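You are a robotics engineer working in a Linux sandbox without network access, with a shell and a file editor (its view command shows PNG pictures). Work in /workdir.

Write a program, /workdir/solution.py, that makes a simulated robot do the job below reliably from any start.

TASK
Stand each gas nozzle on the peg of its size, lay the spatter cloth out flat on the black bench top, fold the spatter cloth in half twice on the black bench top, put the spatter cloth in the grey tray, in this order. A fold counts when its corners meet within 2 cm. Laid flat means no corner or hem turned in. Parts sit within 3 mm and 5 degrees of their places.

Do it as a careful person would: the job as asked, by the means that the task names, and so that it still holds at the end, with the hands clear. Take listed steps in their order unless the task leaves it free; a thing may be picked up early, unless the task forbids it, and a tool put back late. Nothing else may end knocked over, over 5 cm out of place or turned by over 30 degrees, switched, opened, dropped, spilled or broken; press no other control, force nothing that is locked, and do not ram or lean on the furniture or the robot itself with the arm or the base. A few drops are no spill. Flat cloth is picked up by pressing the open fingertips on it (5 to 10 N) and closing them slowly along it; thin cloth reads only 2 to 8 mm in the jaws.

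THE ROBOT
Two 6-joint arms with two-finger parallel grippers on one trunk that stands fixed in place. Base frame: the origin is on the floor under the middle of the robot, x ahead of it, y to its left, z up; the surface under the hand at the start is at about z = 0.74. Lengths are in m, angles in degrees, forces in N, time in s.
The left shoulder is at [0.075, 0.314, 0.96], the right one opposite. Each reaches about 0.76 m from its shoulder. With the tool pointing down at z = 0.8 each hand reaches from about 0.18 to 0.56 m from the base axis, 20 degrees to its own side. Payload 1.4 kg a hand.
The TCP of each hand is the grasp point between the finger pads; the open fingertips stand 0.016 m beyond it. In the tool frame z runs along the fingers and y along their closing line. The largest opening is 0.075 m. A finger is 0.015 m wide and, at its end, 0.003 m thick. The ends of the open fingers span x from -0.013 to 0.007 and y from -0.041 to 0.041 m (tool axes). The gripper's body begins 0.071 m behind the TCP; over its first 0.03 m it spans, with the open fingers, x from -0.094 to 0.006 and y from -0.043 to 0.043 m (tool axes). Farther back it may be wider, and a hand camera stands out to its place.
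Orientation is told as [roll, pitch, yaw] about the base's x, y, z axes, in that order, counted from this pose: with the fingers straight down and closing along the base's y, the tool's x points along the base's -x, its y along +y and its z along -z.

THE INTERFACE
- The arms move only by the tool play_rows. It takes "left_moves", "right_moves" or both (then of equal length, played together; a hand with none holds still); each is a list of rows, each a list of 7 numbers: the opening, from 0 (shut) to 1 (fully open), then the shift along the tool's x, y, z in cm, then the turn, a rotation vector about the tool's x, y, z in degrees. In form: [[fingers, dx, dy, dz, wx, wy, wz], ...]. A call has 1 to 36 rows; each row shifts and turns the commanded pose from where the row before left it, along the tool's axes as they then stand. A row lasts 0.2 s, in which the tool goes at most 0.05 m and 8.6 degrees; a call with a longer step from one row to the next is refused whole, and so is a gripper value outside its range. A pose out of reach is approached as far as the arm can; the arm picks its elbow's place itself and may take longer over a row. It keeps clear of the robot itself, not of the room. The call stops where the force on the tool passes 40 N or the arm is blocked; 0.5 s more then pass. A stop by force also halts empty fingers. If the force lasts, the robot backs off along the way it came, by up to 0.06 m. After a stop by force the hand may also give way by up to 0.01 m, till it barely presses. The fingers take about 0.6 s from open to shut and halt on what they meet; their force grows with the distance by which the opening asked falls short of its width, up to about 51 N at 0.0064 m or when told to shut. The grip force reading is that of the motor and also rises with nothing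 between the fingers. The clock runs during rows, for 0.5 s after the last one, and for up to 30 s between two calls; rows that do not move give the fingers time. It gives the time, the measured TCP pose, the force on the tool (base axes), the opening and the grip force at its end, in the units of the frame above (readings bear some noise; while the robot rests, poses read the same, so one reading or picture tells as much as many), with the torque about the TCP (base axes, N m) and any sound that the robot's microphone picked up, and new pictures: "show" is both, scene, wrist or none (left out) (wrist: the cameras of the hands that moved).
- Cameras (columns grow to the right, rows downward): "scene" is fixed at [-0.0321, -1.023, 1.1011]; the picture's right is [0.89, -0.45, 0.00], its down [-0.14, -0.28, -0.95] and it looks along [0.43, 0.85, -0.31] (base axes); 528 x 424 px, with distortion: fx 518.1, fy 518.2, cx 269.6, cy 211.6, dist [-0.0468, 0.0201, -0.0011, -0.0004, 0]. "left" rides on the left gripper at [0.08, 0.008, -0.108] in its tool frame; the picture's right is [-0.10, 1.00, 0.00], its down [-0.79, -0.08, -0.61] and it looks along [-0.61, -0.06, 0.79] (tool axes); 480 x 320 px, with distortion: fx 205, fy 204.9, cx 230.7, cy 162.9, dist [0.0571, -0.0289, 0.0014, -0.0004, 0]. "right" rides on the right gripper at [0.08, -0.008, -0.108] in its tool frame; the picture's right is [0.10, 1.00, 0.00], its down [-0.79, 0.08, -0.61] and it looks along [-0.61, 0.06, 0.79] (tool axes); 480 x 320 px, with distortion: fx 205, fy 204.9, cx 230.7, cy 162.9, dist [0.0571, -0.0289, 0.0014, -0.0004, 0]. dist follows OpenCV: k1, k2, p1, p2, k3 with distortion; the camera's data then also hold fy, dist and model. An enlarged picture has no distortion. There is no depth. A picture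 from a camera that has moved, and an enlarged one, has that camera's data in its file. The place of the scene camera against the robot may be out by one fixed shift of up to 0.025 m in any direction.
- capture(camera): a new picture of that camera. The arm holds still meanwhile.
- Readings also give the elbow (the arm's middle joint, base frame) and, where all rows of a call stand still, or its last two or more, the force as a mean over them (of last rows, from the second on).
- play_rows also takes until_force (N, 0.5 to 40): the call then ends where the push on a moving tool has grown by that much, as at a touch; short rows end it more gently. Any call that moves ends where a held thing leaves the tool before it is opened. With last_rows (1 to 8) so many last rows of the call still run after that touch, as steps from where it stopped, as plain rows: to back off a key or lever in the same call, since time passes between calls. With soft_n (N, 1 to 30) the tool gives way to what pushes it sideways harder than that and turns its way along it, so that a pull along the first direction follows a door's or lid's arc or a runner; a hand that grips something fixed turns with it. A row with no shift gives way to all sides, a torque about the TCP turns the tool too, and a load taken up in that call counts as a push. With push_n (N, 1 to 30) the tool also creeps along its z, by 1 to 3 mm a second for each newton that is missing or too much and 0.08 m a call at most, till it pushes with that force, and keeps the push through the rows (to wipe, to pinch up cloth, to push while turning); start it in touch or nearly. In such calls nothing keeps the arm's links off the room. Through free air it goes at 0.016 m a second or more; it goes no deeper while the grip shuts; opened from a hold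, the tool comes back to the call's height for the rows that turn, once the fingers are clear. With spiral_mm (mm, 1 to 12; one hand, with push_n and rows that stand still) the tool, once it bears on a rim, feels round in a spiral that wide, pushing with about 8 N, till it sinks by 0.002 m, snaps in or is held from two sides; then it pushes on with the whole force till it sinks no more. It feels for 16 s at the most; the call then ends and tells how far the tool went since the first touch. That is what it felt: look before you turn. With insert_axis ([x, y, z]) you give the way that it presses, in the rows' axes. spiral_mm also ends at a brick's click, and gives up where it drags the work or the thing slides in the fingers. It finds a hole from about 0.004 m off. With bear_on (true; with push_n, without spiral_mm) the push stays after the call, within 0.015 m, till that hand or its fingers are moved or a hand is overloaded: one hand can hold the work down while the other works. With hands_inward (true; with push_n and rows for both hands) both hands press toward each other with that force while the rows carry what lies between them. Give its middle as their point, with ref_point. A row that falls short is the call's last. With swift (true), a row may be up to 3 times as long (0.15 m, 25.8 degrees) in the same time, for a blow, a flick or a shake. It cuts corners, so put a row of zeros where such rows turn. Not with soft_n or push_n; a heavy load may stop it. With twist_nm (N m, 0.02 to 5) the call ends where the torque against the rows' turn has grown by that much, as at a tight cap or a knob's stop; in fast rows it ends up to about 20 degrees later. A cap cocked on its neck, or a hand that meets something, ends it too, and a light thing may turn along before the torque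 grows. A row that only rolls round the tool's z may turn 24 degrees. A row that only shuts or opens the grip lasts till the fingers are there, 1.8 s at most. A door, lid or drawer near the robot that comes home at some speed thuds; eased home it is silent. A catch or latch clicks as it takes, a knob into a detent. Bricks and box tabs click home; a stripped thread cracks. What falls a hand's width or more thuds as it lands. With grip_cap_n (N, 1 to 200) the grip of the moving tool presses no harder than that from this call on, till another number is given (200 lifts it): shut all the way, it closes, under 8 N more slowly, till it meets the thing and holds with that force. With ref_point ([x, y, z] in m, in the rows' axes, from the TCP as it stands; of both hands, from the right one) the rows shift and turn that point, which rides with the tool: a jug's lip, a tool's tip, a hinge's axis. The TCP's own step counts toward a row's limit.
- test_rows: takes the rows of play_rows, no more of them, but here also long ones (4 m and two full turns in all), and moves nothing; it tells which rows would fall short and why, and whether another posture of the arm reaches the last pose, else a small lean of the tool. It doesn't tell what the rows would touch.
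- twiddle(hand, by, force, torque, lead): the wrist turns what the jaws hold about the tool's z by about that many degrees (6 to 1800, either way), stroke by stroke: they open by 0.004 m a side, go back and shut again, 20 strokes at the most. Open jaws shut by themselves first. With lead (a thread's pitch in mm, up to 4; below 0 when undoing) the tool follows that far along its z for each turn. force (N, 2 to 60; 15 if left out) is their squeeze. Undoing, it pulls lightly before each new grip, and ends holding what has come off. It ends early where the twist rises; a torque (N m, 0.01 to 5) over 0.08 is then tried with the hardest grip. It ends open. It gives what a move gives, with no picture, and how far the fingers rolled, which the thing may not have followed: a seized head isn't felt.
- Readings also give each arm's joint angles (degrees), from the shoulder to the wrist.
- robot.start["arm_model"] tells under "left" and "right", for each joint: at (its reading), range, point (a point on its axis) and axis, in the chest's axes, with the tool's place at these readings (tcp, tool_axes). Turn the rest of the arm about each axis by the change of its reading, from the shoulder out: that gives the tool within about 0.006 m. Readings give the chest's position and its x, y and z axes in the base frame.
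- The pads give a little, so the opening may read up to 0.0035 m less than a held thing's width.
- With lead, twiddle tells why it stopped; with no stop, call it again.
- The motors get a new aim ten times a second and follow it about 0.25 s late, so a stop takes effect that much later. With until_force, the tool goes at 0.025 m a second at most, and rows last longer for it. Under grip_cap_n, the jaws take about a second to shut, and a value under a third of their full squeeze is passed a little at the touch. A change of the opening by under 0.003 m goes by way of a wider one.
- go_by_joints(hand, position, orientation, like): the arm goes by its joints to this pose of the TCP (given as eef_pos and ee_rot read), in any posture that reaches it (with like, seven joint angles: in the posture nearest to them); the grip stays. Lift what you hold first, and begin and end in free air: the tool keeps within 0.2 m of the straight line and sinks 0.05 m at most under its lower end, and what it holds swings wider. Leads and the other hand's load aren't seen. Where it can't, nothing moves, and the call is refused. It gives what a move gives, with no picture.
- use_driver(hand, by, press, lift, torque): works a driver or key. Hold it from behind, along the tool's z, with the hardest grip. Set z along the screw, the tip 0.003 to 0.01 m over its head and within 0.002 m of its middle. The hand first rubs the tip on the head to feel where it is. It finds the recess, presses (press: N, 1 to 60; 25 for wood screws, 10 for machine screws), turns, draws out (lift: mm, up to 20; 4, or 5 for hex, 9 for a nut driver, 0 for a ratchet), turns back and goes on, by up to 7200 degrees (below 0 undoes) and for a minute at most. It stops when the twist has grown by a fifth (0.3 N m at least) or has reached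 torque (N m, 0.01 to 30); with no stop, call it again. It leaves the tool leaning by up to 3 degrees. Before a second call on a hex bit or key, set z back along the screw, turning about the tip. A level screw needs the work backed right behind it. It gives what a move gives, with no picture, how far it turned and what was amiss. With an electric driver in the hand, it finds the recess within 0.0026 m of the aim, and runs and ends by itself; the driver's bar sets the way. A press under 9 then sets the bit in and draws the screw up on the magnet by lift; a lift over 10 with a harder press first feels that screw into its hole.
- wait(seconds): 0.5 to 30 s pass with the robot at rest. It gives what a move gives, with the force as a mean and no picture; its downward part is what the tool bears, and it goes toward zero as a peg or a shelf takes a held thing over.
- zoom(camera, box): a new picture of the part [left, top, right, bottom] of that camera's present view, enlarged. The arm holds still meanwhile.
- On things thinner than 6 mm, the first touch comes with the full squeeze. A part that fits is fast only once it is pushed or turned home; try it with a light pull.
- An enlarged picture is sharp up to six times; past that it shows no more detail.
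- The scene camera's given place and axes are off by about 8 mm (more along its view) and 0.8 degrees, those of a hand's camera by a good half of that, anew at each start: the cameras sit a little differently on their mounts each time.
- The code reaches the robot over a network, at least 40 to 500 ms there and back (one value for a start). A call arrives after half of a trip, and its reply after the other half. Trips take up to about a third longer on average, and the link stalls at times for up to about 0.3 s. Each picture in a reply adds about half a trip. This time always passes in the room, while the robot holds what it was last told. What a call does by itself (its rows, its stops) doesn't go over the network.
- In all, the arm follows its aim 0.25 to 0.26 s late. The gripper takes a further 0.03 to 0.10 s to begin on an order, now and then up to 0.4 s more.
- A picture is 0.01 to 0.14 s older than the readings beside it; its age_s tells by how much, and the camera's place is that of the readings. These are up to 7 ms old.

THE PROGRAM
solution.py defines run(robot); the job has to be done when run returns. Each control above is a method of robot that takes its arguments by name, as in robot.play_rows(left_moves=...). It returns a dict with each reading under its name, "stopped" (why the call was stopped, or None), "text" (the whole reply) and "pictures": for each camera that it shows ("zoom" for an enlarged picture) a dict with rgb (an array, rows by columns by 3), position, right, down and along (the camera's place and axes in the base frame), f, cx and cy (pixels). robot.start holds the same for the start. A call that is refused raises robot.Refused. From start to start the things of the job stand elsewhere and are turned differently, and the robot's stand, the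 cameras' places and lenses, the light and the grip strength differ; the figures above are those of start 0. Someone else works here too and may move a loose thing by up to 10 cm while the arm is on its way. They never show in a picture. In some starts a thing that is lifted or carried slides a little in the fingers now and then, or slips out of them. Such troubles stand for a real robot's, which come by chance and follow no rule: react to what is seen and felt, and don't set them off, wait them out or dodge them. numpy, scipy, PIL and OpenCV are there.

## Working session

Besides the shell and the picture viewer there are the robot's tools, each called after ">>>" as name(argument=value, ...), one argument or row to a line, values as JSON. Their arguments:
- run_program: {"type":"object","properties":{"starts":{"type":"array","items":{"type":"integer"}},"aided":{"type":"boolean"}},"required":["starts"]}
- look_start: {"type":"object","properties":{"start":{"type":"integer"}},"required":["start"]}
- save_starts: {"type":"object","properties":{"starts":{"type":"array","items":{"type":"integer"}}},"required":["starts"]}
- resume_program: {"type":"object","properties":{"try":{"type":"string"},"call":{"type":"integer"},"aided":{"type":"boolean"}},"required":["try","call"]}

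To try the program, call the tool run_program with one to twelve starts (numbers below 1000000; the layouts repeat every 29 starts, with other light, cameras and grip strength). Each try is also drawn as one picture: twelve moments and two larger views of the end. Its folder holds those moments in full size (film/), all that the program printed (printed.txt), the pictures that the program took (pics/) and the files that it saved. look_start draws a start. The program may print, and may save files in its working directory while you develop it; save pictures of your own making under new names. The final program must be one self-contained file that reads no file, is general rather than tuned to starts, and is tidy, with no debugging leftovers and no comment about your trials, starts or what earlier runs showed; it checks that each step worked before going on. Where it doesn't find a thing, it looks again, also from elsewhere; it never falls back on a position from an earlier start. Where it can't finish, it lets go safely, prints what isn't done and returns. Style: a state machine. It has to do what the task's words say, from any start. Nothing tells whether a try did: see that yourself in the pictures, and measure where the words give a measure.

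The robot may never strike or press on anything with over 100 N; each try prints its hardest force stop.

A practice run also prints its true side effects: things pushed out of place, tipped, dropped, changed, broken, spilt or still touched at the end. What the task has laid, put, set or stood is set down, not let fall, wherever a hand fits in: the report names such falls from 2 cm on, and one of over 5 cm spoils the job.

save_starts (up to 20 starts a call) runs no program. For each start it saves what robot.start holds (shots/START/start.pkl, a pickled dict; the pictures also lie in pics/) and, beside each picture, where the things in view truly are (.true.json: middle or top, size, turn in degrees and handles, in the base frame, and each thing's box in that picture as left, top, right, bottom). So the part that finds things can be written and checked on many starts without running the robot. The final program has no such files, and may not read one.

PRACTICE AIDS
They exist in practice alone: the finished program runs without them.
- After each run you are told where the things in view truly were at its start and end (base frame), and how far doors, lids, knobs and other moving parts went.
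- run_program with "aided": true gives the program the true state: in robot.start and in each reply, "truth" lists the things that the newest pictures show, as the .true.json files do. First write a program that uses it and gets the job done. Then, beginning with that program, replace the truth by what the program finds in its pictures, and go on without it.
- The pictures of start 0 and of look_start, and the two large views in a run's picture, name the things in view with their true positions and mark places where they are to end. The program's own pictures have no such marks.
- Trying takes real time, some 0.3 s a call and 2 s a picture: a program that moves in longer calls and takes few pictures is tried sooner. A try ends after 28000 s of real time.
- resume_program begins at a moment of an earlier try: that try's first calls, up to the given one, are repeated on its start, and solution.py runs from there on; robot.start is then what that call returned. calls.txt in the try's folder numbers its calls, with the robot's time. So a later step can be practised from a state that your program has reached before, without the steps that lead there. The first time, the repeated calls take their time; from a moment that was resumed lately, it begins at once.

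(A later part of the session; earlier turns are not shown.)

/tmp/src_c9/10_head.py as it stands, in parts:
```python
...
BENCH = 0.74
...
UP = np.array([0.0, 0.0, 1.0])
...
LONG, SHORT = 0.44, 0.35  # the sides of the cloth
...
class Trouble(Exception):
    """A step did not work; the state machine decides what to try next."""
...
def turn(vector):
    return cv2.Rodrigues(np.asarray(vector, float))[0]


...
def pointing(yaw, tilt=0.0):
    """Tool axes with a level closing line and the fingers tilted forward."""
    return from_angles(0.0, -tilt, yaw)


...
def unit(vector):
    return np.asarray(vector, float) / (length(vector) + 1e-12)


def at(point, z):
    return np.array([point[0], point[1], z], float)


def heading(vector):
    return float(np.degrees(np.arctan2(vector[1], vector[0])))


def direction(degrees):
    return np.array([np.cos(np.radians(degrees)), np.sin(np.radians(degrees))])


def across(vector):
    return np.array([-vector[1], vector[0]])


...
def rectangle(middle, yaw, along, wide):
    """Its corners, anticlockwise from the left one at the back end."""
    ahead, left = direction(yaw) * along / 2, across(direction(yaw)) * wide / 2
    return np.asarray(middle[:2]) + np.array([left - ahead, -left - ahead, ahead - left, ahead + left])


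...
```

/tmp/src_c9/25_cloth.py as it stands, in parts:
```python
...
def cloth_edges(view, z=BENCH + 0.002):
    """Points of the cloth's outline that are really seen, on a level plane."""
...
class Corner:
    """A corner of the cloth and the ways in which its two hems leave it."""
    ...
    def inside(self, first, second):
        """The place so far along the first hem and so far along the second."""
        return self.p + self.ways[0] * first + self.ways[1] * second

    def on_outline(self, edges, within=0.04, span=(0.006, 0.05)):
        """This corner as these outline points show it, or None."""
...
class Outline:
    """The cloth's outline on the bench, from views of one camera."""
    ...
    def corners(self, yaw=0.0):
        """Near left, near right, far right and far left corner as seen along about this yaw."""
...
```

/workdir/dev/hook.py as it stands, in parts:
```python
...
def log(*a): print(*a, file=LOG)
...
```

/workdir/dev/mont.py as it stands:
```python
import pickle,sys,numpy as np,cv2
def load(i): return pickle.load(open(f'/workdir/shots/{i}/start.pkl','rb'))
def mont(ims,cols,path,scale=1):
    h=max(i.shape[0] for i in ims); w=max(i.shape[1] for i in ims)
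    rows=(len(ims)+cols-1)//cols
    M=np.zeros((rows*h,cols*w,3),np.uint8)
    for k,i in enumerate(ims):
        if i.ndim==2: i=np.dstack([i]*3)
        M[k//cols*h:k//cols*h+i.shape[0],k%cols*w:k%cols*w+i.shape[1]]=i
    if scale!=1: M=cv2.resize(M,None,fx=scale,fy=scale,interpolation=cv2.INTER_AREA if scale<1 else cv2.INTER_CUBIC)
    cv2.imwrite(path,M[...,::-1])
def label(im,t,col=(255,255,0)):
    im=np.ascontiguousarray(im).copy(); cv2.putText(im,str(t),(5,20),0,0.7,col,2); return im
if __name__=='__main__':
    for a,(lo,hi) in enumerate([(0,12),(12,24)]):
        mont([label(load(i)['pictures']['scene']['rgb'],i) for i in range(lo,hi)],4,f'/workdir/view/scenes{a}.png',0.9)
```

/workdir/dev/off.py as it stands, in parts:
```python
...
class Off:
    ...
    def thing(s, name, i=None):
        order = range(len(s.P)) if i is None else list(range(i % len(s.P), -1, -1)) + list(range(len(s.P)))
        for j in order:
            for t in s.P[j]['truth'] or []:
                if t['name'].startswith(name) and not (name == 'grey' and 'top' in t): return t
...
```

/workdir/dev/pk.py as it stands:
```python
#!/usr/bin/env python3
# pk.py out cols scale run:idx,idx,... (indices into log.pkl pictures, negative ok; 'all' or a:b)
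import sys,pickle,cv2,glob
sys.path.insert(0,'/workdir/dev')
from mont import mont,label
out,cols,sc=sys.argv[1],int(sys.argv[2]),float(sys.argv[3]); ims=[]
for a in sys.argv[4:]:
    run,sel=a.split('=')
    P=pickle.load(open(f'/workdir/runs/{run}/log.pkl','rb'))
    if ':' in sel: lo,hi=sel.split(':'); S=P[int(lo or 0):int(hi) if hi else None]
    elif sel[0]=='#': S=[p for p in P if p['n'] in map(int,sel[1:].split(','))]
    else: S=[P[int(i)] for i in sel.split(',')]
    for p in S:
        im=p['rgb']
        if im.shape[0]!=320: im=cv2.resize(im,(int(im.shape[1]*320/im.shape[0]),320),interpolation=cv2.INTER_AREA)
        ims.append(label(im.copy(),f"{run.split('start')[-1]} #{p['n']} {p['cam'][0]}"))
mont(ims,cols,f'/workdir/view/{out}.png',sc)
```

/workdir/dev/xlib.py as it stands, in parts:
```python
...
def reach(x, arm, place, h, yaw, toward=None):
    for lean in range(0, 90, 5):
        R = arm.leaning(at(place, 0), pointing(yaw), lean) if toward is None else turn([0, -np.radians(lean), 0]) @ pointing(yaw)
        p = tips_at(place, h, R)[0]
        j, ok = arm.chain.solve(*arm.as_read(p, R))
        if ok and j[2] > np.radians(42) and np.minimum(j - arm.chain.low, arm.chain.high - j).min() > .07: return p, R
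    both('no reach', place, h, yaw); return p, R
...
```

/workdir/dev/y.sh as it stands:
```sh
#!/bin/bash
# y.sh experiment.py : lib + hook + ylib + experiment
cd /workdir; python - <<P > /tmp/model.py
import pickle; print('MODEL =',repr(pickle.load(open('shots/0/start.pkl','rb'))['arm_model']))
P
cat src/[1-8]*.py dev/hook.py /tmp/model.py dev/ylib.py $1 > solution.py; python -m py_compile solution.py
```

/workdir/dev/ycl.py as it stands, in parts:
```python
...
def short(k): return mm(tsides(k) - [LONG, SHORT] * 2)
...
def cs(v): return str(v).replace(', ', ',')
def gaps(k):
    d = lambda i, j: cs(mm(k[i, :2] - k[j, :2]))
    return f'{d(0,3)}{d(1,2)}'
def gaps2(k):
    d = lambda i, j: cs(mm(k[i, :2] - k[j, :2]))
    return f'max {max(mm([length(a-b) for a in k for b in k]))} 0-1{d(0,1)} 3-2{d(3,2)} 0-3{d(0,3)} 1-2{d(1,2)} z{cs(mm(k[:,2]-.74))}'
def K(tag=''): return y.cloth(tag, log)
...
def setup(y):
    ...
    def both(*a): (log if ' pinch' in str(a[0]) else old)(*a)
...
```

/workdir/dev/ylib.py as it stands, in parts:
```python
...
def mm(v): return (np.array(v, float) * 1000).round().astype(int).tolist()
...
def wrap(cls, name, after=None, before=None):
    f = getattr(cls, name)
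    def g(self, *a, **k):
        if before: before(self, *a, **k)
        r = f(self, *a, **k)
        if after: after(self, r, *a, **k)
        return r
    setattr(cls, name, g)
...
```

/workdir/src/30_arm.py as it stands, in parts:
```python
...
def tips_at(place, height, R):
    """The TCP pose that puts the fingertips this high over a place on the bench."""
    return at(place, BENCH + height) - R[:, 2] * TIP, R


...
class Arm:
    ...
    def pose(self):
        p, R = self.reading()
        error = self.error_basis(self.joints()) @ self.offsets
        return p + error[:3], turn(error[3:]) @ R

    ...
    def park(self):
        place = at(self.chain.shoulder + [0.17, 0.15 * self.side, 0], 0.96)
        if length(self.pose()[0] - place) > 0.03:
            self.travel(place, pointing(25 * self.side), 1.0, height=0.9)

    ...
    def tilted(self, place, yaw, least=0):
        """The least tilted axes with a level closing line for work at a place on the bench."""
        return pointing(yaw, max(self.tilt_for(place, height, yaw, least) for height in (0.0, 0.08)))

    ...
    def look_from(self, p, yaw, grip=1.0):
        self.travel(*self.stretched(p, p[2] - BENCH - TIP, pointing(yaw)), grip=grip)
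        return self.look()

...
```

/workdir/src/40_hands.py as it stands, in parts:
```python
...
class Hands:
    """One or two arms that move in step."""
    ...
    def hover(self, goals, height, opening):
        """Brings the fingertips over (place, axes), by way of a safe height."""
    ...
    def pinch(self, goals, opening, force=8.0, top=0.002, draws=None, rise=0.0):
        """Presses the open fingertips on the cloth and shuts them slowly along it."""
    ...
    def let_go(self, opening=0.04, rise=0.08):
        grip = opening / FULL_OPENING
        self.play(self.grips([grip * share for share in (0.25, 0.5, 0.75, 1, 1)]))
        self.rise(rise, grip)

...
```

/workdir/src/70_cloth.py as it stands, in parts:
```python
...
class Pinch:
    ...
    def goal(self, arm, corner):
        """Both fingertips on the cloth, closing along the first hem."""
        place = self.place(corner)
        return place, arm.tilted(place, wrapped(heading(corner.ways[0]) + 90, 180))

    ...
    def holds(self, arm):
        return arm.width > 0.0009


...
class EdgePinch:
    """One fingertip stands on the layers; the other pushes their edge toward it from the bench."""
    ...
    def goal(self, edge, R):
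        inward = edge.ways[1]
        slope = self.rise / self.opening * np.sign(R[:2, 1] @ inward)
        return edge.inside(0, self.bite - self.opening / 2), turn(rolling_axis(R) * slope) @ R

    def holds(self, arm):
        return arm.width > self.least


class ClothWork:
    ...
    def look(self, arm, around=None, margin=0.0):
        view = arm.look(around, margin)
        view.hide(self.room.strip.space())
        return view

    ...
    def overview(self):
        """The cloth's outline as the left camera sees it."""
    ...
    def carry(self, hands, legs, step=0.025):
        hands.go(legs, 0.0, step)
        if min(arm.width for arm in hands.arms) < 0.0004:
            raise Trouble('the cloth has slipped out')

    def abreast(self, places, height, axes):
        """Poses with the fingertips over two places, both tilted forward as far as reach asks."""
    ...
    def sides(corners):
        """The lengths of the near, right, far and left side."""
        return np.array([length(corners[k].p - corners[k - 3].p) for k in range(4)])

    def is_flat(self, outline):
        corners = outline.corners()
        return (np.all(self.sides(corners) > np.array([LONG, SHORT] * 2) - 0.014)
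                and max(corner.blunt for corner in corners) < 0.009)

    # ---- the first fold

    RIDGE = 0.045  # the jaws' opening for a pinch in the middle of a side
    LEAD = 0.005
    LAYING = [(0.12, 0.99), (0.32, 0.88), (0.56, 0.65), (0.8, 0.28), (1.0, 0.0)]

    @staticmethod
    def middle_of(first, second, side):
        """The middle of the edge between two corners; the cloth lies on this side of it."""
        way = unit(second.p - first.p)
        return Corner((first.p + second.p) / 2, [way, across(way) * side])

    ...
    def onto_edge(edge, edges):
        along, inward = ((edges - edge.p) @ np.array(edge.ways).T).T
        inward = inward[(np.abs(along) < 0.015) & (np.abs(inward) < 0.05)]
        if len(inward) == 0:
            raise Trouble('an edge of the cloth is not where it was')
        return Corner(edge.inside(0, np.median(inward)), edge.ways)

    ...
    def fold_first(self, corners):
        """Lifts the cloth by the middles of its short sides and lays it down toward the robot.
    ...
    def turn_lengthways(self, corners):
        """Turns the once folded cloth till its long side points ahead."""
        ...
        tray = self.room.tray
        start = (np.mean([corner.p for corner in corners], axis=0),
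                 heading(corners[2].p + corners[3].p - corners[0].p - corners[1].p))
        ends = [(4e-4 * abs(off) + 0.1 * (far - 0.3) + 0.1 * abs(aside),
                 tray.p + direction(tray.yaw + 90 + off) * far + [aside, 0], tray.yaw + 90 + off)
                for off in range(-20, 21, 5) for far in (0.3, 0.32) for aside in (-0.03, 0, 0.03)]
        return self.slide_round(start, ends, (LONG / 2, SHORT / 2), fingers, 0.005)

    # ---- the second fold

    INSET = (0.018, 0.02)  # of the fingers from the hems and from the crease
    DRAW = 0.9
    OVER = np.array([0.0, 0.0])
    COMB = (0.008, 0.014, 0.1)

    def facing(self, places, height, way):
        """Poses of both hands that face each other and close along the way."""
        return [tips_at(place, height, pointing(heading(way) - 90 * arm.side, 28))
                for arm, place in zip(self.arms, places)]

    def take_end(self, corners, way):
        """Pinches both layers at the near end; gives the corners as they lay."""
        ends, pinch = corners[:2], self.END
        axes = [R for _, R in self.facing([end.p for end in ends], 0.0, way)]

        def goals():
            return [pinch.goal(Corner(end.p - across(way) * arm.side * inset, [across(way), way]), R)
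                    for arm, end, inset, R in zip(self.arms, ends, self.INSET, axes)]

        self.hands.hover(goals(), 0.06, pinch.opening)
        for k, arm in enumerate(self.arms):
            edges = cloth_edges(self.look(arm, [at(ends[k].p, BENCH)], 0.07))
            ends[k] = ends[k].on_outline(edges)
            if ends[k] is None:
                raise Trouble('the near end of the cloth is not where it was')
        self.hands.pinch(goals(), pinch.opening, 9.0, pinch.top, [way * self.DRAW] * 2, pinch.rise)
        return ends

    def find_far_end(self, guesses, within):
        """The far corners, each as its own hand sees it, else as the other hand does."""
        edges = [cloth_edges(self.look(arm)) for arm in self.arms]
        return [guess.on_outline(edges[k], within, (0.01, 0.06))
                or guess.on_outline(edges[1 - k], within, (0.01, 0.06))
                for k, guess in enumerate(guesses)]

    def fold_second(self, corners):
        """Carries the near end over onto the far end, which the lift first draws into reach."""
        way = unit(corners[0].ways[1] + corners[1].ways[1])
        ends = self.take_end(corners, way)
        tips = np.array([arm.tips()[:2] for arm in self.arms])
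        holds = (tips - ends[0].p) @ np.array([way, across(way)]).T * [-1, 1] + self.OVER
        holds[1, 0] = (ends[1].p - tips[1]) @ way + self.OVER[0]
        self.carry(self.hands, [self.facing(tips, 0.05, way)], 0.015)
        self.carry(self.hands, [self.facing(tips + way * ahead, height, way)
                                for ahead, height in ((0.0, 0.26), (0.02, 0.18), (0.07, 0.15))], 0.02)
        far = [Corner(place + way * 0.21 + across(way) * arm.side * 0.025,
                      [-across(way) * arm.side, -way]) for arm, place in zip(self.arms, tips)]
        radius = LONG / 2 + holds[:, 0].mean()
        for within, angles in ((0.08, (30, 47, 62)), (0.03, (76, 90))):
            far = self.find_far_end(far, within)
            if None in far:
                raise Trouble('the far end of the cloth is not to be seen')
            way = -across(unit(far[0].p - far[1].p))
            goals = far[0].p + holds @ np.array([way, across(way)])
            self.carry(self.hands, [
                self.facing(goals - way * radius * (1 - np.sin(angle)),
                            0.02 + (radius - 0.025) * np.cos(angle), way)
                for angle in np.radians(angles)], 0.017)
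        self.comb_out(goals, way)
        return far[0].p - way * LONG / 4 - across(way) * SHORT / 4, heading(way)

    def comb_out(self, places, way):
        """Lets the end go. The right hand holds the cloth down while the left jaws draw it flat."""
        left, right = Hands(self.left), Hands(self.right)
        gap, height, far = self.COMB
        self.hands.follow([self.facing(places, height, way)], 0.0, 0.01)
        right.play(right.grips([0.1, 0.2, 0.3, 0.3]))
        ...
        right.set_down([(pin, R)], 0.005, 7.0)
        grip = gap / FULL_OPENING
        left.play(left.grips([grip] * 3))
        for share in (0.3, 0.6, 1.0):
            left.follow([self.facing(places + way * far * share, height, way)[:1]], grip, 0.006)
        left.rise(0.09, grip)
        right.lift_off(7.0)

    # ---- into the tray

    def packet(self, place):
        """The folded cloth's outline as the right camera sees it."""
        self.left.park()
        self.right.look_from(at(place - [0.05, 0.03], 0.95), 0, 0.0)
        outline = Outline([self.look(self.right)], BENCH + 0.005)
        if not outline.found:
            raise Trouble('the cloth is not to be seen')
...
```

View /workdir/view/a.png

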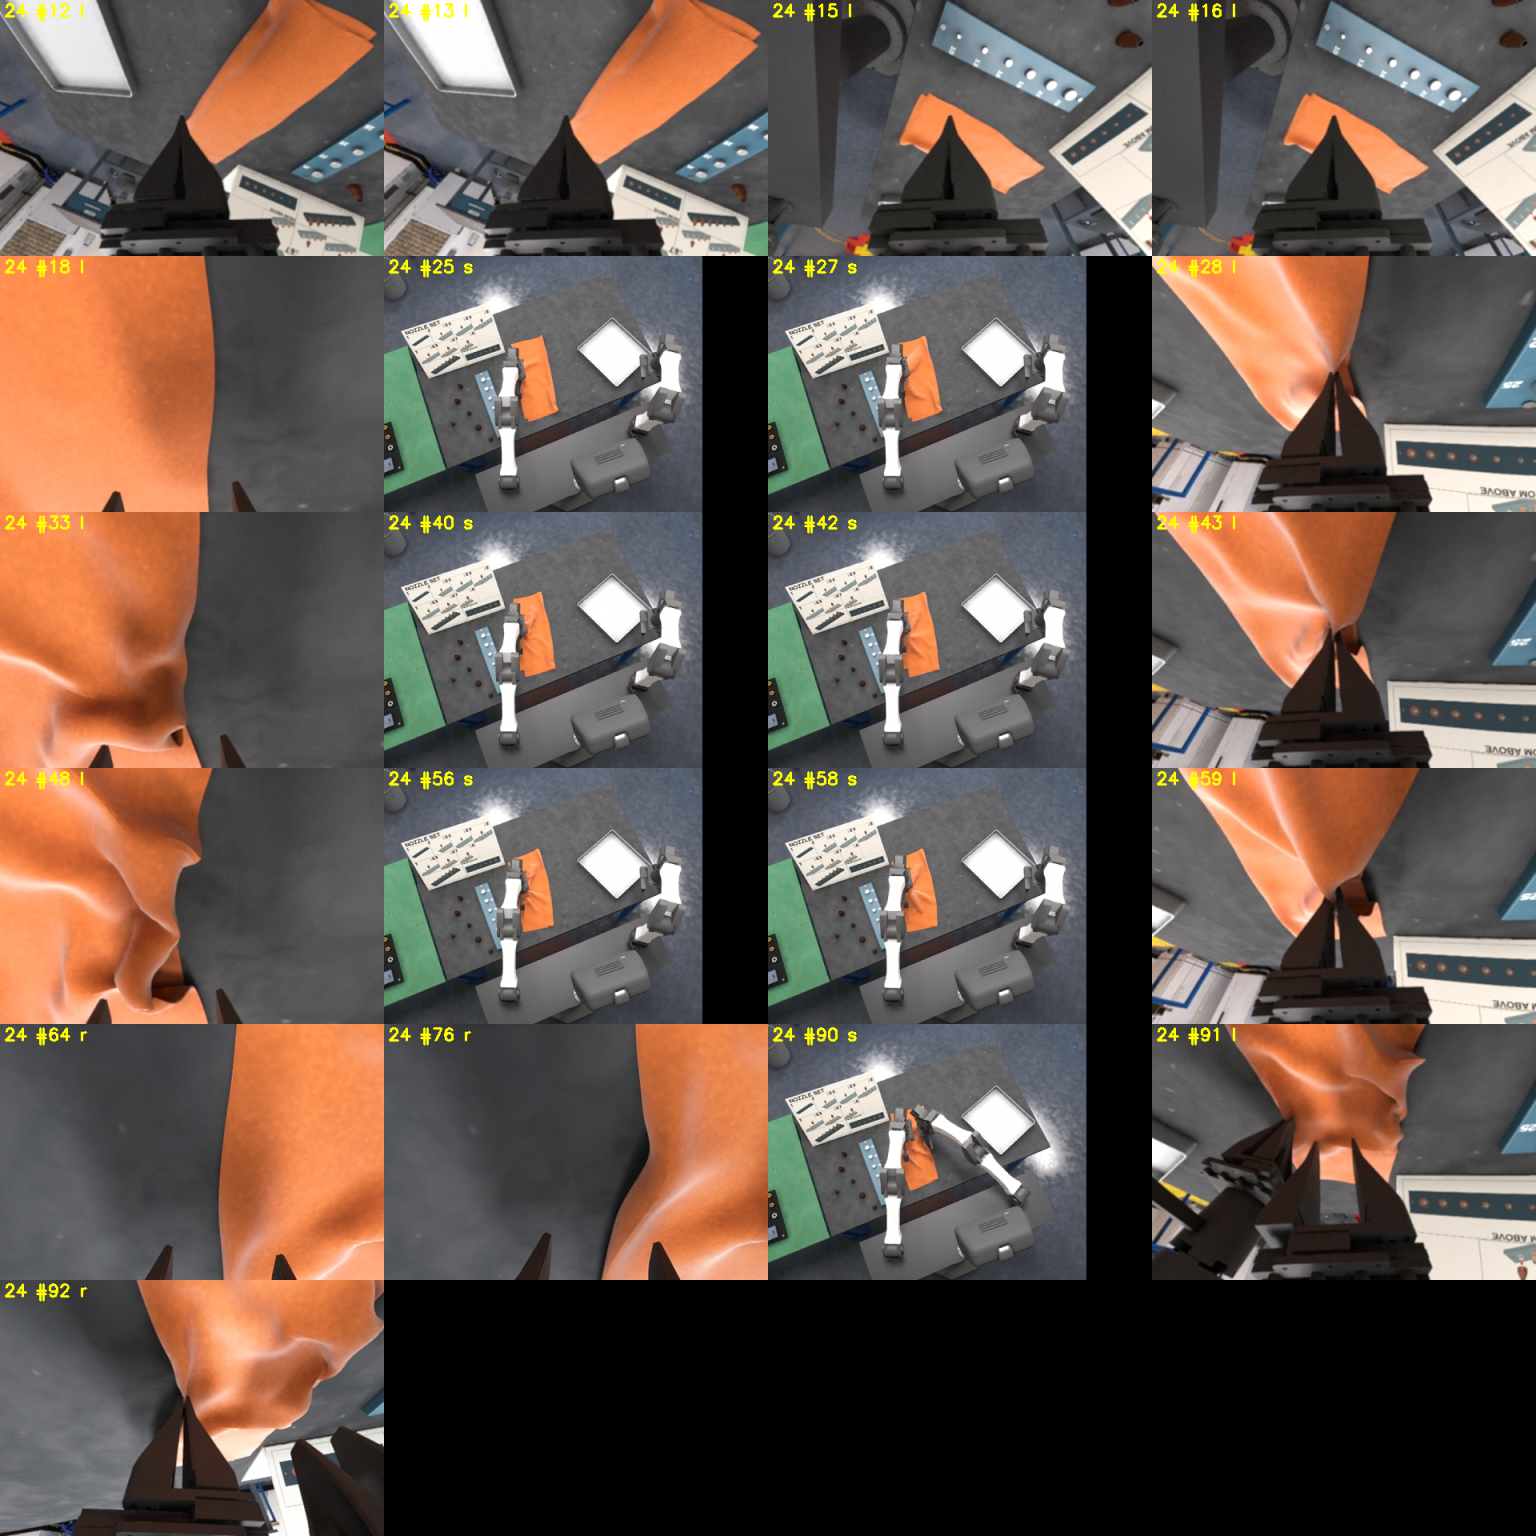

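```bash
cd /workdir; grep -vE "^#[0-9]+ t=|corners|tips off" runs/044_start24/log.txt | head -20 | cut -c1-170; cp src/70_cloth.py /tmp/70_endfold.py
python - <<'E'
s=open('/workdir/src/70_cloth.py').read()
a=s.index('    # ---- the second fold'); b=s.index('    # ---- into the tray')
s=s[:a]+'''    # ---- the second fold

    DRAW = 0.9
    HEMS = EdgePinch(0.045, 0.036, 0.0025, 0.0009)
    WAIST = (0.06, 0.022)

    def take_edge(self, arm, edge, pinch):
        """Pinches all layers at this edge; gives the edge as it lay."""
        hands = Hands(arm)
        for attempt in range(3):
            R = arm.tilted(edge.p, heading(edge.ways[0]))
            hands.hover([pinch.goal(edge, R)], 0.075, pinch.opening)
            view = self.look(arm, [at(edge.p, BENCH)], 0.07)
            edge = self.onto_edge(edge, cloth_edges(view, BENCH + pinch.top * 1.5))
            hands.pinch([pinch.goal(edge, R)], pinch.opening, 9.0, pinch.top,
                        [edge.ways[1] * self.DRAW], pinch.rise)
            if pinch.holds(arm):
                return edge
            hands.let_go(pinch.opening, 0.04)
        raise Trouble('the fingers get no hold on the folded cloth')

    def take_crease(self, crease):
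        """Pinches up a ridge across the first crease with the right hand."""
        arm, hands, (opening, inward) = self.right, Hands(self.right), self.WAIST
        R = arm.tilted(crease.p, heading(crease.ways[1]), 25)
        for attempt in range(3):
            hands.hover([(crease.inside(0, 0.01), R)], 0.06, opening)
            edges = cloth_edges(self.look(arm, [at(crease.p, BENCH)], 0.07), BENCH + 0.005)
            crease = self.onto_edge(crease, edges)
            hands.pinch([(crease.inside(0, inward + 0.004 * attempt), R)], opening, 8.0, 0.004)
            if arm.width > 0.0009:
                return
            hands.let_go(opening, 0.04)
        raise Trouble('the fingers get no hold on the crease')

    def fold_second(self, corners):
        """Lifts the cloth by the middles of its hems and its crease and lays it down again."""
        hems, crease = self.middle_of(corners[0], corners[3], -1), self.middle_of(corners[1], corners[2], 1)
        way = unit(hems.ways[0] + crease.ways[0])
        self.take_edge(self.left, hems, self.HEMS)
        self.take_crease(crease)
        tips, axes = zip(*[(arm.tips()[:2], arm.pose()[1]) for arm in self.arms])
        middle, hang = np.mean(tips, axis=0), LONG / 2 - 0.005
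        end, back = np.array([0.29, middle[1]]), turn(UP * np.radians(self.FACING - heading(way)))

        def leg(place, height, swing=np.eye(3), tilt=0.0):
            return self.abreast([place + swing[:2, :2] @ (p - middle) * self.SPREAD for p in tips], height,
                                [turn([0, -np.radians(tilt), 0]) @ swing @ R for R in axes])

        ahead = direction(self.FACING) * (hang + 0.07)
        self.carry(self.hands, [leg(middle, 0.08)], 0.02)
        self.carry(self.hands, [leg(middle, hang + 0.03)], 0.02)
        self.carry(self.hands, [leg(end + ahead, hang + 0.03, back)], 0.02)
        self.carry(self.hands, [leg(end + ahead * (1 - share), 0.014 + (hang - 0.014) * rise, back, 15 * share)
                                for share, rise in self.LAYING], 0.015)
        self.hands.let_go(0.03)
        return end + direction(self.FACING) * LONG / 4, self.FACING

    FACING, SPREAD = 0, 1.03

'''+s[b:]
s=s.replace("LEAD = 0.005","LEAD = 0.012")
open('/workdir/src/70_cloth.py','w').write(s)
E
cat > dev/y18.py <<'E'
exec(open('/workdir/dev/ycl.py').read())
def shot(tag, arms=()):
    k = K(tag); log(f'#{y.spy.n} SHOT', tag, cs(mm(k - [0, 0, .74])))
    for a in arms: a.look()
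    return k
def second(W, c, tray=False):
    end = W.turn_lengthways(c); k = K('turned'); A = np.array([direction(end[1]), across(direction(end[1]))])
    k[:, :2] = k[:, :2] @ A.T; both(f'#{y.spy.n} turned', gaps(k), round(end[1]))
    c = W.overview().corners(end[1]); log('  seen', mm([q.p for q in c])); y.pws.clear(); st = []
    def carried(w, r, hands, legs, *a):
        k = shot('carry', W.arms); st.append(k)
        if len(st) == 2: both('  held', ''.join(y.pws), 'z', cs(mm(k[:, 2] - .74)))
    wrap(ClothWork, 'carry', carried)
    wrap(ClothWork, 'take_crease', before=lambda *a: shot('hems', [y.L]))
    mid, yaw = W.fold_second(c); k = shot('free', W.arms); both(f'#{y.spy.n} f2', gaps2(k), mm(y.spy.thing('spatter')['top_z'] - .74))
    c = W.packet(mid).corners(yaw); log('  seen', mm(W.sides(c))); shot('end')
def go(y):
    W = setup(y); c = W.overview().corners(); both(cs(short(K())))
    W.fold_first(c); k = K('f1'); both(f'#{y.spy.n} f1', gaps(k), 'imb', cs([v and round(v * 1000) for v in W.note]))
    second(W, W.overview().corners())
E
dev/y.sh dev/y18.py
```

```text
#22 pinch [('l', 2.6)]
#32 pinch [('r', 1.9)]
#35 hang sides [379, 240, 432, 294] c0 [661, 164, 357] 0.18 395
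  hang [[642, 168, 1095], [639, -199, 1092]] [61, 60]
#39 held sides [389, 322, 439, 268] c0 [356, 161, 1] 0.9 33
#42 laid sides [429, 324, 439, 344] c0 [276, 195, 1] 0.97 18
#53 smoothed sides [441, 341, 439, 353] c0 [267, 198, 1] 1.0 12
#42 [2.6][1.9] hang[292,234] dx[23,23] t61 laid[-11,-26,-1,-6] [1,-9,-1,3] 12
#79 pinch [('l', 1.9), ('r', 2.7)]
#81 hang sides [438, 17, 440, 11] c0 [442, 202, 31] 0.11 200
  hang [[441, 169, 929], [452, -227, 925]] [0, 0]
#83 hang sides [437, 21, 438, 10] c0 [539, 211, 42] 0.11 222
  hang [[543, 183, 940], [546, -215, 945]] [10, 11]
#87 held sides [441, 11, 438, 17] c0 [449, 217, 1] 0.51 25
#90 f1 gaps [-13, 12] [-6, 8] 0.53 22
#90 f1 [1.9,2.7] dz [0,2] [-13,12][-6,8] z [1,1,3,1]
  seen [434, 177, 441, 168]
#117 pinch [('l', 2.0), ('r', 1.9)]
#117 p2 ['[2.0,1.9]']
#117 TROUBLE the fingers get no hold on the doubled cloth
```

>>> resume_program(
  try="044_start24",
  call=53,
  aided=true,
)

```text
start 24: the program ran to its end; ended at 297 s after 121 calls; force stops 0; side effects: spatter cloth is still touched; picture: runs/073_start24/film.png
truly, at the start (base frame, m): ten millimetre gas nozzle middle [0.445, 0.476, 0.756], turned -54.0 degrees; thirteen millimetre gas nozzle middle [0.465, 0.385, 0.758], turned 42.0 degrees; sixteen millimetre gas nozzle middle [0.304, 0.328, 0.759], turned -142.0 degrees; nineteen millimetre gas nozzle middle [0.616, 0.382, 0.761], turned 107.0 degrees; twenty-two millimetre gas nozzle middle [0.546, 0.419, 0.762], turned 110.0 degrees; twenty-five millimetre gas nozzle middle [0.381, 0.366, 0.763], turned -153.0 degrees; spatter cloth middle [0.501, -0.042, 0.745], its own corners [[0.464, -0.07, 0.744], [0.352, -0.252, 0.741], [0.384, -0.123, 0.742], [0.686, 0.163,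 0.765]], 52% lying open; black bench top top [0.6, -0.03, 0.74], turned -90.0 degrees; grey tray top [0.484, -0.429, 0.744], turned -70.0 degrees; grey tray middle [0.484, -0.429, 0.757], turned -70.0 degrees; wide bush middle [0.445, 0.79, 0.757], turned -90.0 degrees
truly, at the end (base frame, m): ten millimetre gas nozzle middle [0.445, 0.476, 0.756], turned -54.0 degrees; thirteen millimetre gas nozzle middle [0.465, 0.385, 0.758], turned 42.0 degrees; sixteen millimetre gas nozzle middle [0.304, 0.328, 0.759], turned -142.0 degrees; nineteen millimetre gas nozzle middle [0.616, 0.382, 0.761], turned 107.0 degrees; twenty-two millimetre gas nozzle middle [0.546, 0.419, 0.762], turned 110.0 degrees; twenty-five millimetre gas nozzle middle [0.381, 0.366, 0.763], turned -153.0 degrees; spatter cloth middle [0.384, 0.0, 0.756], its own corners [[0.401, 0.143, 0.743], [0.471, 0.085, 0.741], [0.494, 0.058, 0.741], [0.385, 0.103, 0.741]], 27% lying open; black bench top top [0.6, -0.03, 0.74], turned -90.0 degrees; grey tray top [0.484, -0.429, 0.744], turned -70.0 degrees; grey tray middle [0.484, -0.429, 0.757], turned -70.0 degrees
[1,-9,-1,3]
#44 f1 [30,11][31,11] imb [36,32]
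#70 turned [-9,30][-10,32] -10
  held [3.1][3.1] z [80,75,74,76]
#121 TROUBLE the hands do not get to their places
real 483
```

```bash
cd /workdir; grep SHOT runs/073_start24/log.txt; grep -E "^#(11[5-9]|12[01]) t" runs/073_start24/log.txt | cut -c1-520; python dev/pk.py a 4 .8 073_start24=-13:
```

```text
#93 SHOT hems [[350,152,1],[734,62,1],[751,25,2],[345,119,3]]
#106 SHOT carry [[354,133,1],[701,50,1],[710,13,6],[351,100,3]]
#111 SHOT carry [[525,117,80],[582,62,75],[576,37,74],[474,103,76]]
#116 SHOT carry [[547,103,66],[619,57,76],[619,33,79],[512,74,62]]
#115 t=287.4 capture {'camera': 'scene'}
#116 t=287.4 capture {'camera': 'scene'}
#117 t=287.4 capture {'camera': 'left'}
#118 t=287.4 capture {'camera': 'right'}
#119 t=294.9 play_rows {'left_moves': 27, 'right_moves': 27} | l [0.3088, 0.0459, 0.8086] [-11.5, -29.2, 6.5] F[0.3, -0.4, 0.3] w0.0029 14.9 | r [0.3393, -0.0742, 0.798] [-16.1, -26.1, 97.1] F[1.1, 0.6, 0.1] w0.0024 5.3 {'left hand out of reach, approached as far as the arm can': "row 24 (row 24: the arm would meet the robot's body; short by 0.003 m and 0.0 degrees)"}
#120 t=295.9 play_rows {'left_moves': 4, 'right_moves': 4} | l [0.3087, 0.0459, 0.8086] [-11.5, -29.2, 6.5] F[0.2, -0.2, 0.5] w0.0029 14.8 | r [0.3317, -0.0716, 0.7929] [-16.7, -26.4, 97.1] F[1.4, 1.0, 0.2] w0.0024 5.3 {'left hand out of reach, approached as far as the arm can': "row 1 (row 1: the arm would meet the robot's body; short by 0.014 m and 0.0 degrees)"}
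#121 t=296.9 play_rows {'left_moves': 4, 'right_moves': 4} | l [0.3086, 0.046, 0.8085] [-11.5, -29.2, 6.5] F[1.0, -0.5, -0.2] w0.0029 14.9 | r [0.3246, -0.0705, 0.7885] [-16.9, -26.5, 97.3] F[1.5, 0.3, 0.7] w0.0024 4.7 {'left hand out of reach, approached as far as the arm can': "row 1 (row 1: the arm would meet the robot's body; short by 0.013 m and 0.0 degrees)"}
```

View /workdir/view/a.png

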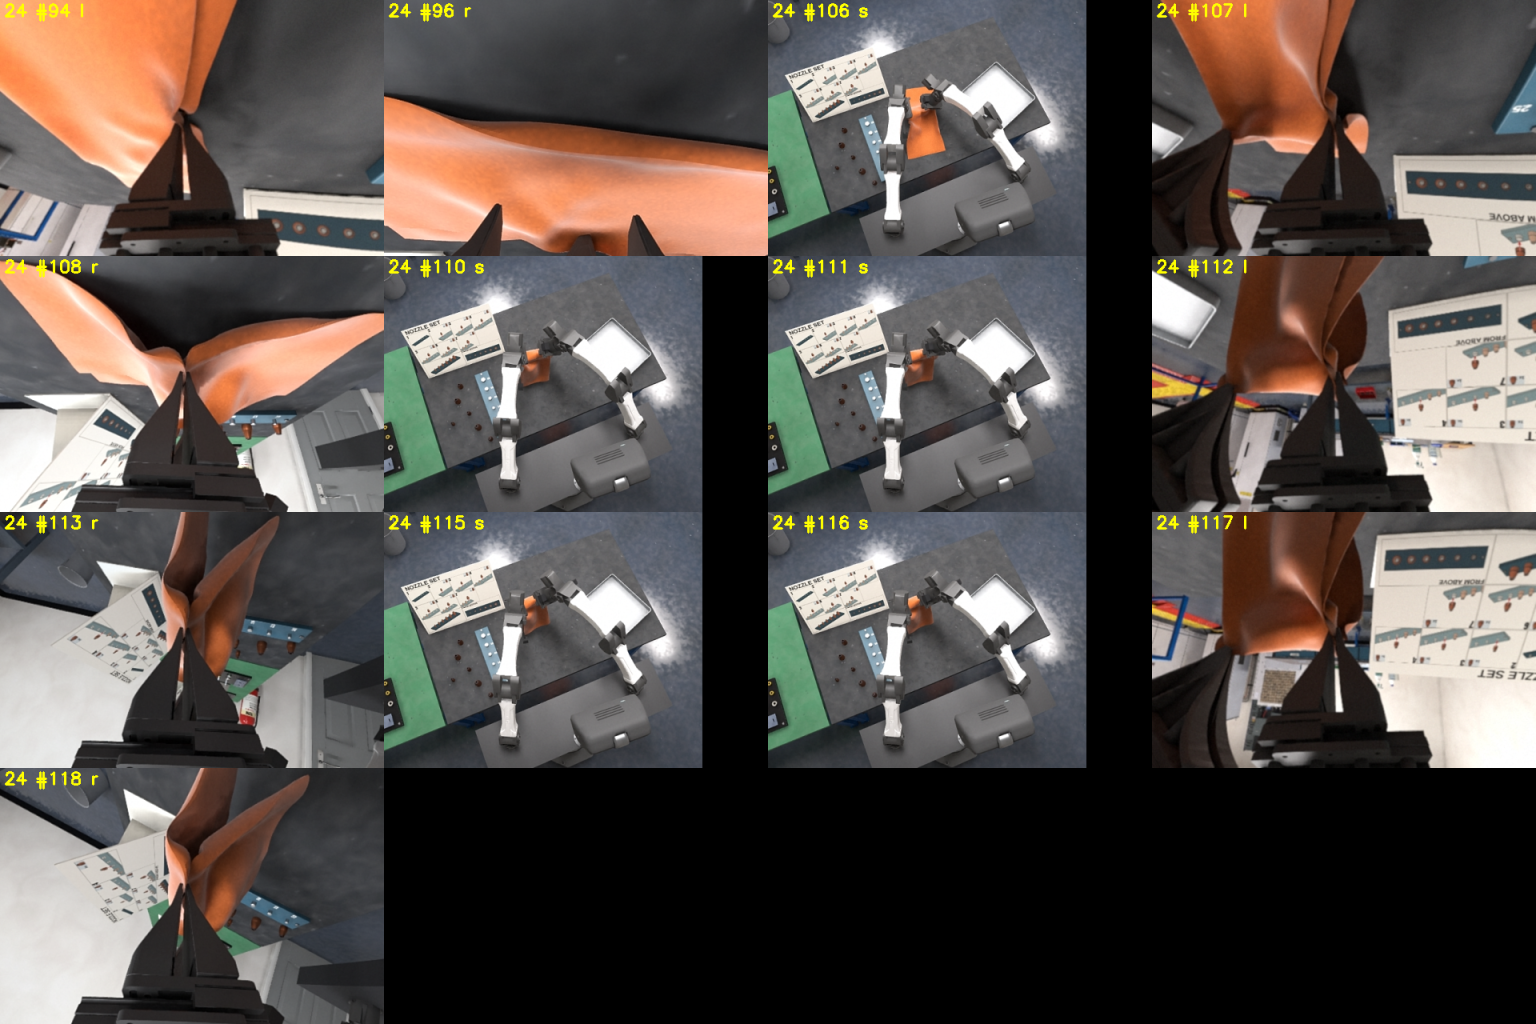

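```bash
cd /workdir; cp src/70_cloth.py /tmp/70_midfold.py; cp /tmp/70_endfold.py src/70_cloth.py
python - <<'E'
s=open('/workdir/src/70_cloth.py').read()
a=s.index('    # ---- the second fold'); b=s.index('    # ---- into the tray')
s=s[:a]+'''    # ---- the second fold

    INSET = 0.02  # of the fingers from the long sides
    DRAW = 0.9
    OVER = np.array([0.0, 0.0])

    def facing(self, places, height, way):
        """Poses of both hands that face each other and close along the way."""
        return [tips_at(place, height, pointing(heading(way) - 90 * arm.side, 28))
                for arm, place in zip(self.arms, places)]

    def take_end(self, corners, way, pinch):
        """Pinches all layers at the near end; gives the corners as they lay."""
        ends = list(corners[:2])
        axes = [R for _, R in self.facing([end.p for end in ends], 0.0, way)]

        def goals():
            return [pinch.goal(Corner(end.p - across(way) * arm.side * self.INSET, [across(way), way]), R)
                    for arm, end, R in zip(self.arms, ends, axes)]

        self.hands.hover(goals(), 0.06, pinch.opening)
        for k, arm in enumerate(self.arms):
            edges = cloth_edges(self.look(arm, [at(ends[k].p, BENCH)], 0.07), BENCH + pinch.top * 1.5)
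            ends[k] = ends[k].on_outline(edges, 0.05) or ends[k]
        self.hands.pinch(goals(), pinch.opening, 9.0, pinch.top, [way * self.DRAW] * 2, pinch.rise)
        return ends

    def find_far_end(self, guesses, within):
        """The far corners, each as its own hand sees it, else as the other hand does."""
        edges = [cloth_edges(self.look(arm)) for arm in self.arms]
        return [guess.on_outline(edges[k], within, (0.01, 0.06))
                or guess.on_outline(edges[1 - k], within, (0.01, 0.06))
                for k, guess in enumerate(guesses)]

    def fold_second(self, corners):
        """Carries the near end over onto the far end, which the lift first draws into reach."""
        way = unit(corners[0].ways[1] + corners[1].ways[1])
        ends = self.take_end(corners, way, self.END)
        tips = np.array([arm.tips()[:2] for arm in self.arms])
        holds = (tips - ends[0].p) @ np.array([way, across(way)]).T * [-1, 1] + self.OVER
        holds[1, 0] = (ends[1].p - tips[1]) @ way + self.OVER[0]
        self.carry(self.hands, [self.facing(tips, 0.05, way)], 0.015)
        self.carry(self.hands, [self.facing(tips + way * ahead, height, way)
                                for ahead, height in ((0.0, 0.26), (0.02, 0.18), (0.07, 0.15))], 0.02)
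        far = [Corner(place + way * 0.21 + across(way) * arm.side * 0.025,
                      [-across(way) * arm.side, -way]) for arm, place in zip(self.arms, tips)]
        radius = LONG / 2 + holds[:, 0].mean()
        for within, angles in ((0.08, (30, 47, 62)), (0.03, (76, 90))):
            far = self.find_far_end(far, within)
            if None in far:
                raise Trouble('the far end of the cloth is not to be seen')
            way = -across(unit(far[0].p - far[1].p))
            goals = far[0].p + holds @ np.array([way, across(way)])
            self.carry(self.hands, [
                self.facing(goals - way * radius * (1 - np.sin(angle)),
                            0.018 + (radius - 0.023) * np.cos(angle), way)
                for angle in np.radians(angles)], 0.017)
        self.hands.let_go(0.025, 0.07)
        return far[0].p - way * LONG / 4 - across(way) * SHORT / 4, way

    def lay_again(self, middle, way):
        """Hangs the twice folded cloth from its crease, which opens the pinched hems, and lays it down."""
        box = rectangle(middle, heading(way), LONG / 2, SHORT / 2)
        corners = [Corner(p, [-across(way) * arm.side, way]) for p, arm in zip(box, self.arms)]
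        self.take_end(corners, way, self.CREASE)
        tips = np.array([arm.tips()[:2] for arm in self.arms])
        hang = LONG / 2 - self.CREASE.bite
        back = min(0.08, (tips[:, 0].min() - 0.28) / way[0])
        sweep = hang + 0.07
        self.carry(self.hands, [self.facing(tips + way * ahead, height, way)
                                for ahead, height in ((0.0, 0.04), (0.02, 0.12), (0.08, hang + 0.04))], 0.02)
        self.carry(self.hands, [self.facing(tips + way * (sweep - back), hang + 0.04, way)], 0.02)
        self.carry(self.hands, [self.facing(tips + way * (sweep * (1 - share) - back),
                                            0.014 + (hang - 0.014) * rise, way)
                                for share, rise in self.LAYING], 0.015)
        self.hands.let_go(0.04)
        return middle - way * back

'''+s[b:]
open('/workdir/src/70_cloth.py','w').write(s)
E
cat > dev/y18.py <<'E'
exec(open('/workdir/dev/ycl.py').read())
def shot(tag, arms=()):
    k = K(tag); log(f'#{y.spy.n} SHOT', tag, cs(mm(k - [0, 0, .74])))
    for a in arms: a.look()
    return k
def rel(k, way):
    k = k.copy(); k[:, :2] = k[:, :2] @ np.array([way, across(way)]).T; return k
def third(W, c):
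    y.pws.clear(); st = {}
    def found(w, r, *a): k = K('far'); log('  far', [f and mm(f.p) for f in r], mm(k[1]), mm(k[2]))
    wrap(ClothWork, 'find_far_end', found)
    mid, way = W.fold_second(c); k = shot('free', W.arms); both(f'#{y.spy.n} f2', ''.join(y.pws), gaps2(rel(k, way)))
    def carried(w, r, hands, legs, *a): shot('carry', W.arms)
    wrap(ClothWork, 'carry', carried)
    mid = W.lay_again(mid, way); k = shot('free', W.arms); both(f'#{y.spy.n} f3', y.pws[-1], gaps2(rel(k, way)), mm(y.spy.thing('spatter')['top_z'] - .74))
    c = W.packet(mid).corners(heading(way)); log('  seen', mm(W.sides(c))); shot('end')
def go(y):
    W = setup(y); y.R.park(); y.L.look_from([.3, 0, .99], 0, 0.); c = Outline([W.look(y.L)]).corners(-10); third(W, c)
E
dev/y.sh dev/y18.py
```

```text
(no output)
```

>>> resume_program(
  try="071_start24",
  call=111,
  aided=true,
)

```text
start 24: the program ran to its end; ended at 321 s after 78 calls; force stops 0; side effects: none; picture: runs/074_start24/film.png
truly, at the start (base frame, m): ten millimetre gas nozzle middle [0.445, 0.476, 0.756], turned -54.0 degrees; thirteen millimetre gas nozzle middle [0.465, 0.385, 0.758], turned 42.0 degrees; sixteen millimetre gas nozzle middle [0.304, 0.328, 0.759], turned -142.0 degrees; nineteen millimetre gas nozzle middle [0.616, 0.382, 0.761], turned 107.0 degrees; twenty-two millimetre gas nozzle middle [0.546, 0.419, 0.762], turned 110.0 degrees; twenty-five millimetre gas nozzle middle [0.381, 0.366, 0.763], turned -153.0 degrees; spatter cloth middle [0.501, -0.042, 0.745], its own corners [[0.464, -0.07, 0.744], [0.352, -0.252, 0.741], [0.384, -0.123, 0.742], [0.686, 0.163, 0.765]], 52% lying open; black bench top top [0.6, -0.03, 0.74], turned -90.0 degrees;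 grey tray top [0.484, -0.429, 0.744], turned -70.0 degrees; grey tray middle [0.484, -0.429, 0.757], turned -70.0 degrees; wide bush middle [0.445, 0.79, 0.757], turned -90.0 degrees
truly, at the end (base frame, m): ten millimetre gas nozzle middle [0.445, 0.476, 0.756], turned -54.0 degrees; thirteen millimetre gas nozzle middle [0.465, 0.385, 0.758], turned 42.0 degrees; sixteen millimetre gas nozzle middle [0.304, 0.328, 0.759], turned -142.0 degrees; nineteen millimetre gas nozzle middle [0.616, 0.382, 0.761], turned 107.0 degrees; twenty-two millimetre gas nozzle middle [0.546, 0.419, 0.762], turned 110.0 degrees; twenty-five millimetre gas nozzle middle [0.381, 0.366, 0.763], turned -153.0 degrees; spatter cloth middle [0.409, 0.026, 0.751], its own corners [[0.526, 0.082, 0.751], [0.51, 0.058, 0.741], [0.493, 0.11, 0.741], [0.538, 0.119, 0.744]], 28% lying open; black bench top top [0.6, -0.03, 0.74], turned -90.0 degrees; grey tray top [0.484, -0.429, 0.744], turned -70.0 degrees
#40 f2 [10.9,3.6] max 68 0-1[-55,-9] 3-2[-55,12] 0-3[-9,-27] 1-2[-10,-6] z[18,1,3,24]
#73 f3 [3.1,3.1] max 67 0-1[15,24] 3-2[45,10] 0-3[-11,-37] 1-2[18,-52] z[11,1,1,4] 51
real 264
```

```bash
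cd /workdir; grep -E "SHOT|  far" runs/074_start24/log.txt; python dev/pk.py a 4 .8 074_start24=-26:
```

```text
  far [[566, 90], [567, -89]] [560, 95, 741] [570, 101, 743]
  far [[566, 98], [561, -74]] [560, 95, 741] [570, 101, 743]
#38 SHOT free [[505,88,18],[560,95,1],[570,101,3],[515,115,24]]
#55 SHOT carry [[511,69,57],[477,47,36],[496,99,61],[523,108,29]]
#59 SHOT carry [[590,52,64],[556,41,38],[572,87,61],[597,86,27]]
#63 SHOT carry [[523,83,12],[509,58,1],[492,110,1],[534,120,1]]
#71 SHOT free [[526,82,11],[510,58,1],[493,110,1],[538,119,4]]
#78 SHOT end [[526,82,11],[510,58,1],[493,110,1],[538,119,4]]
```

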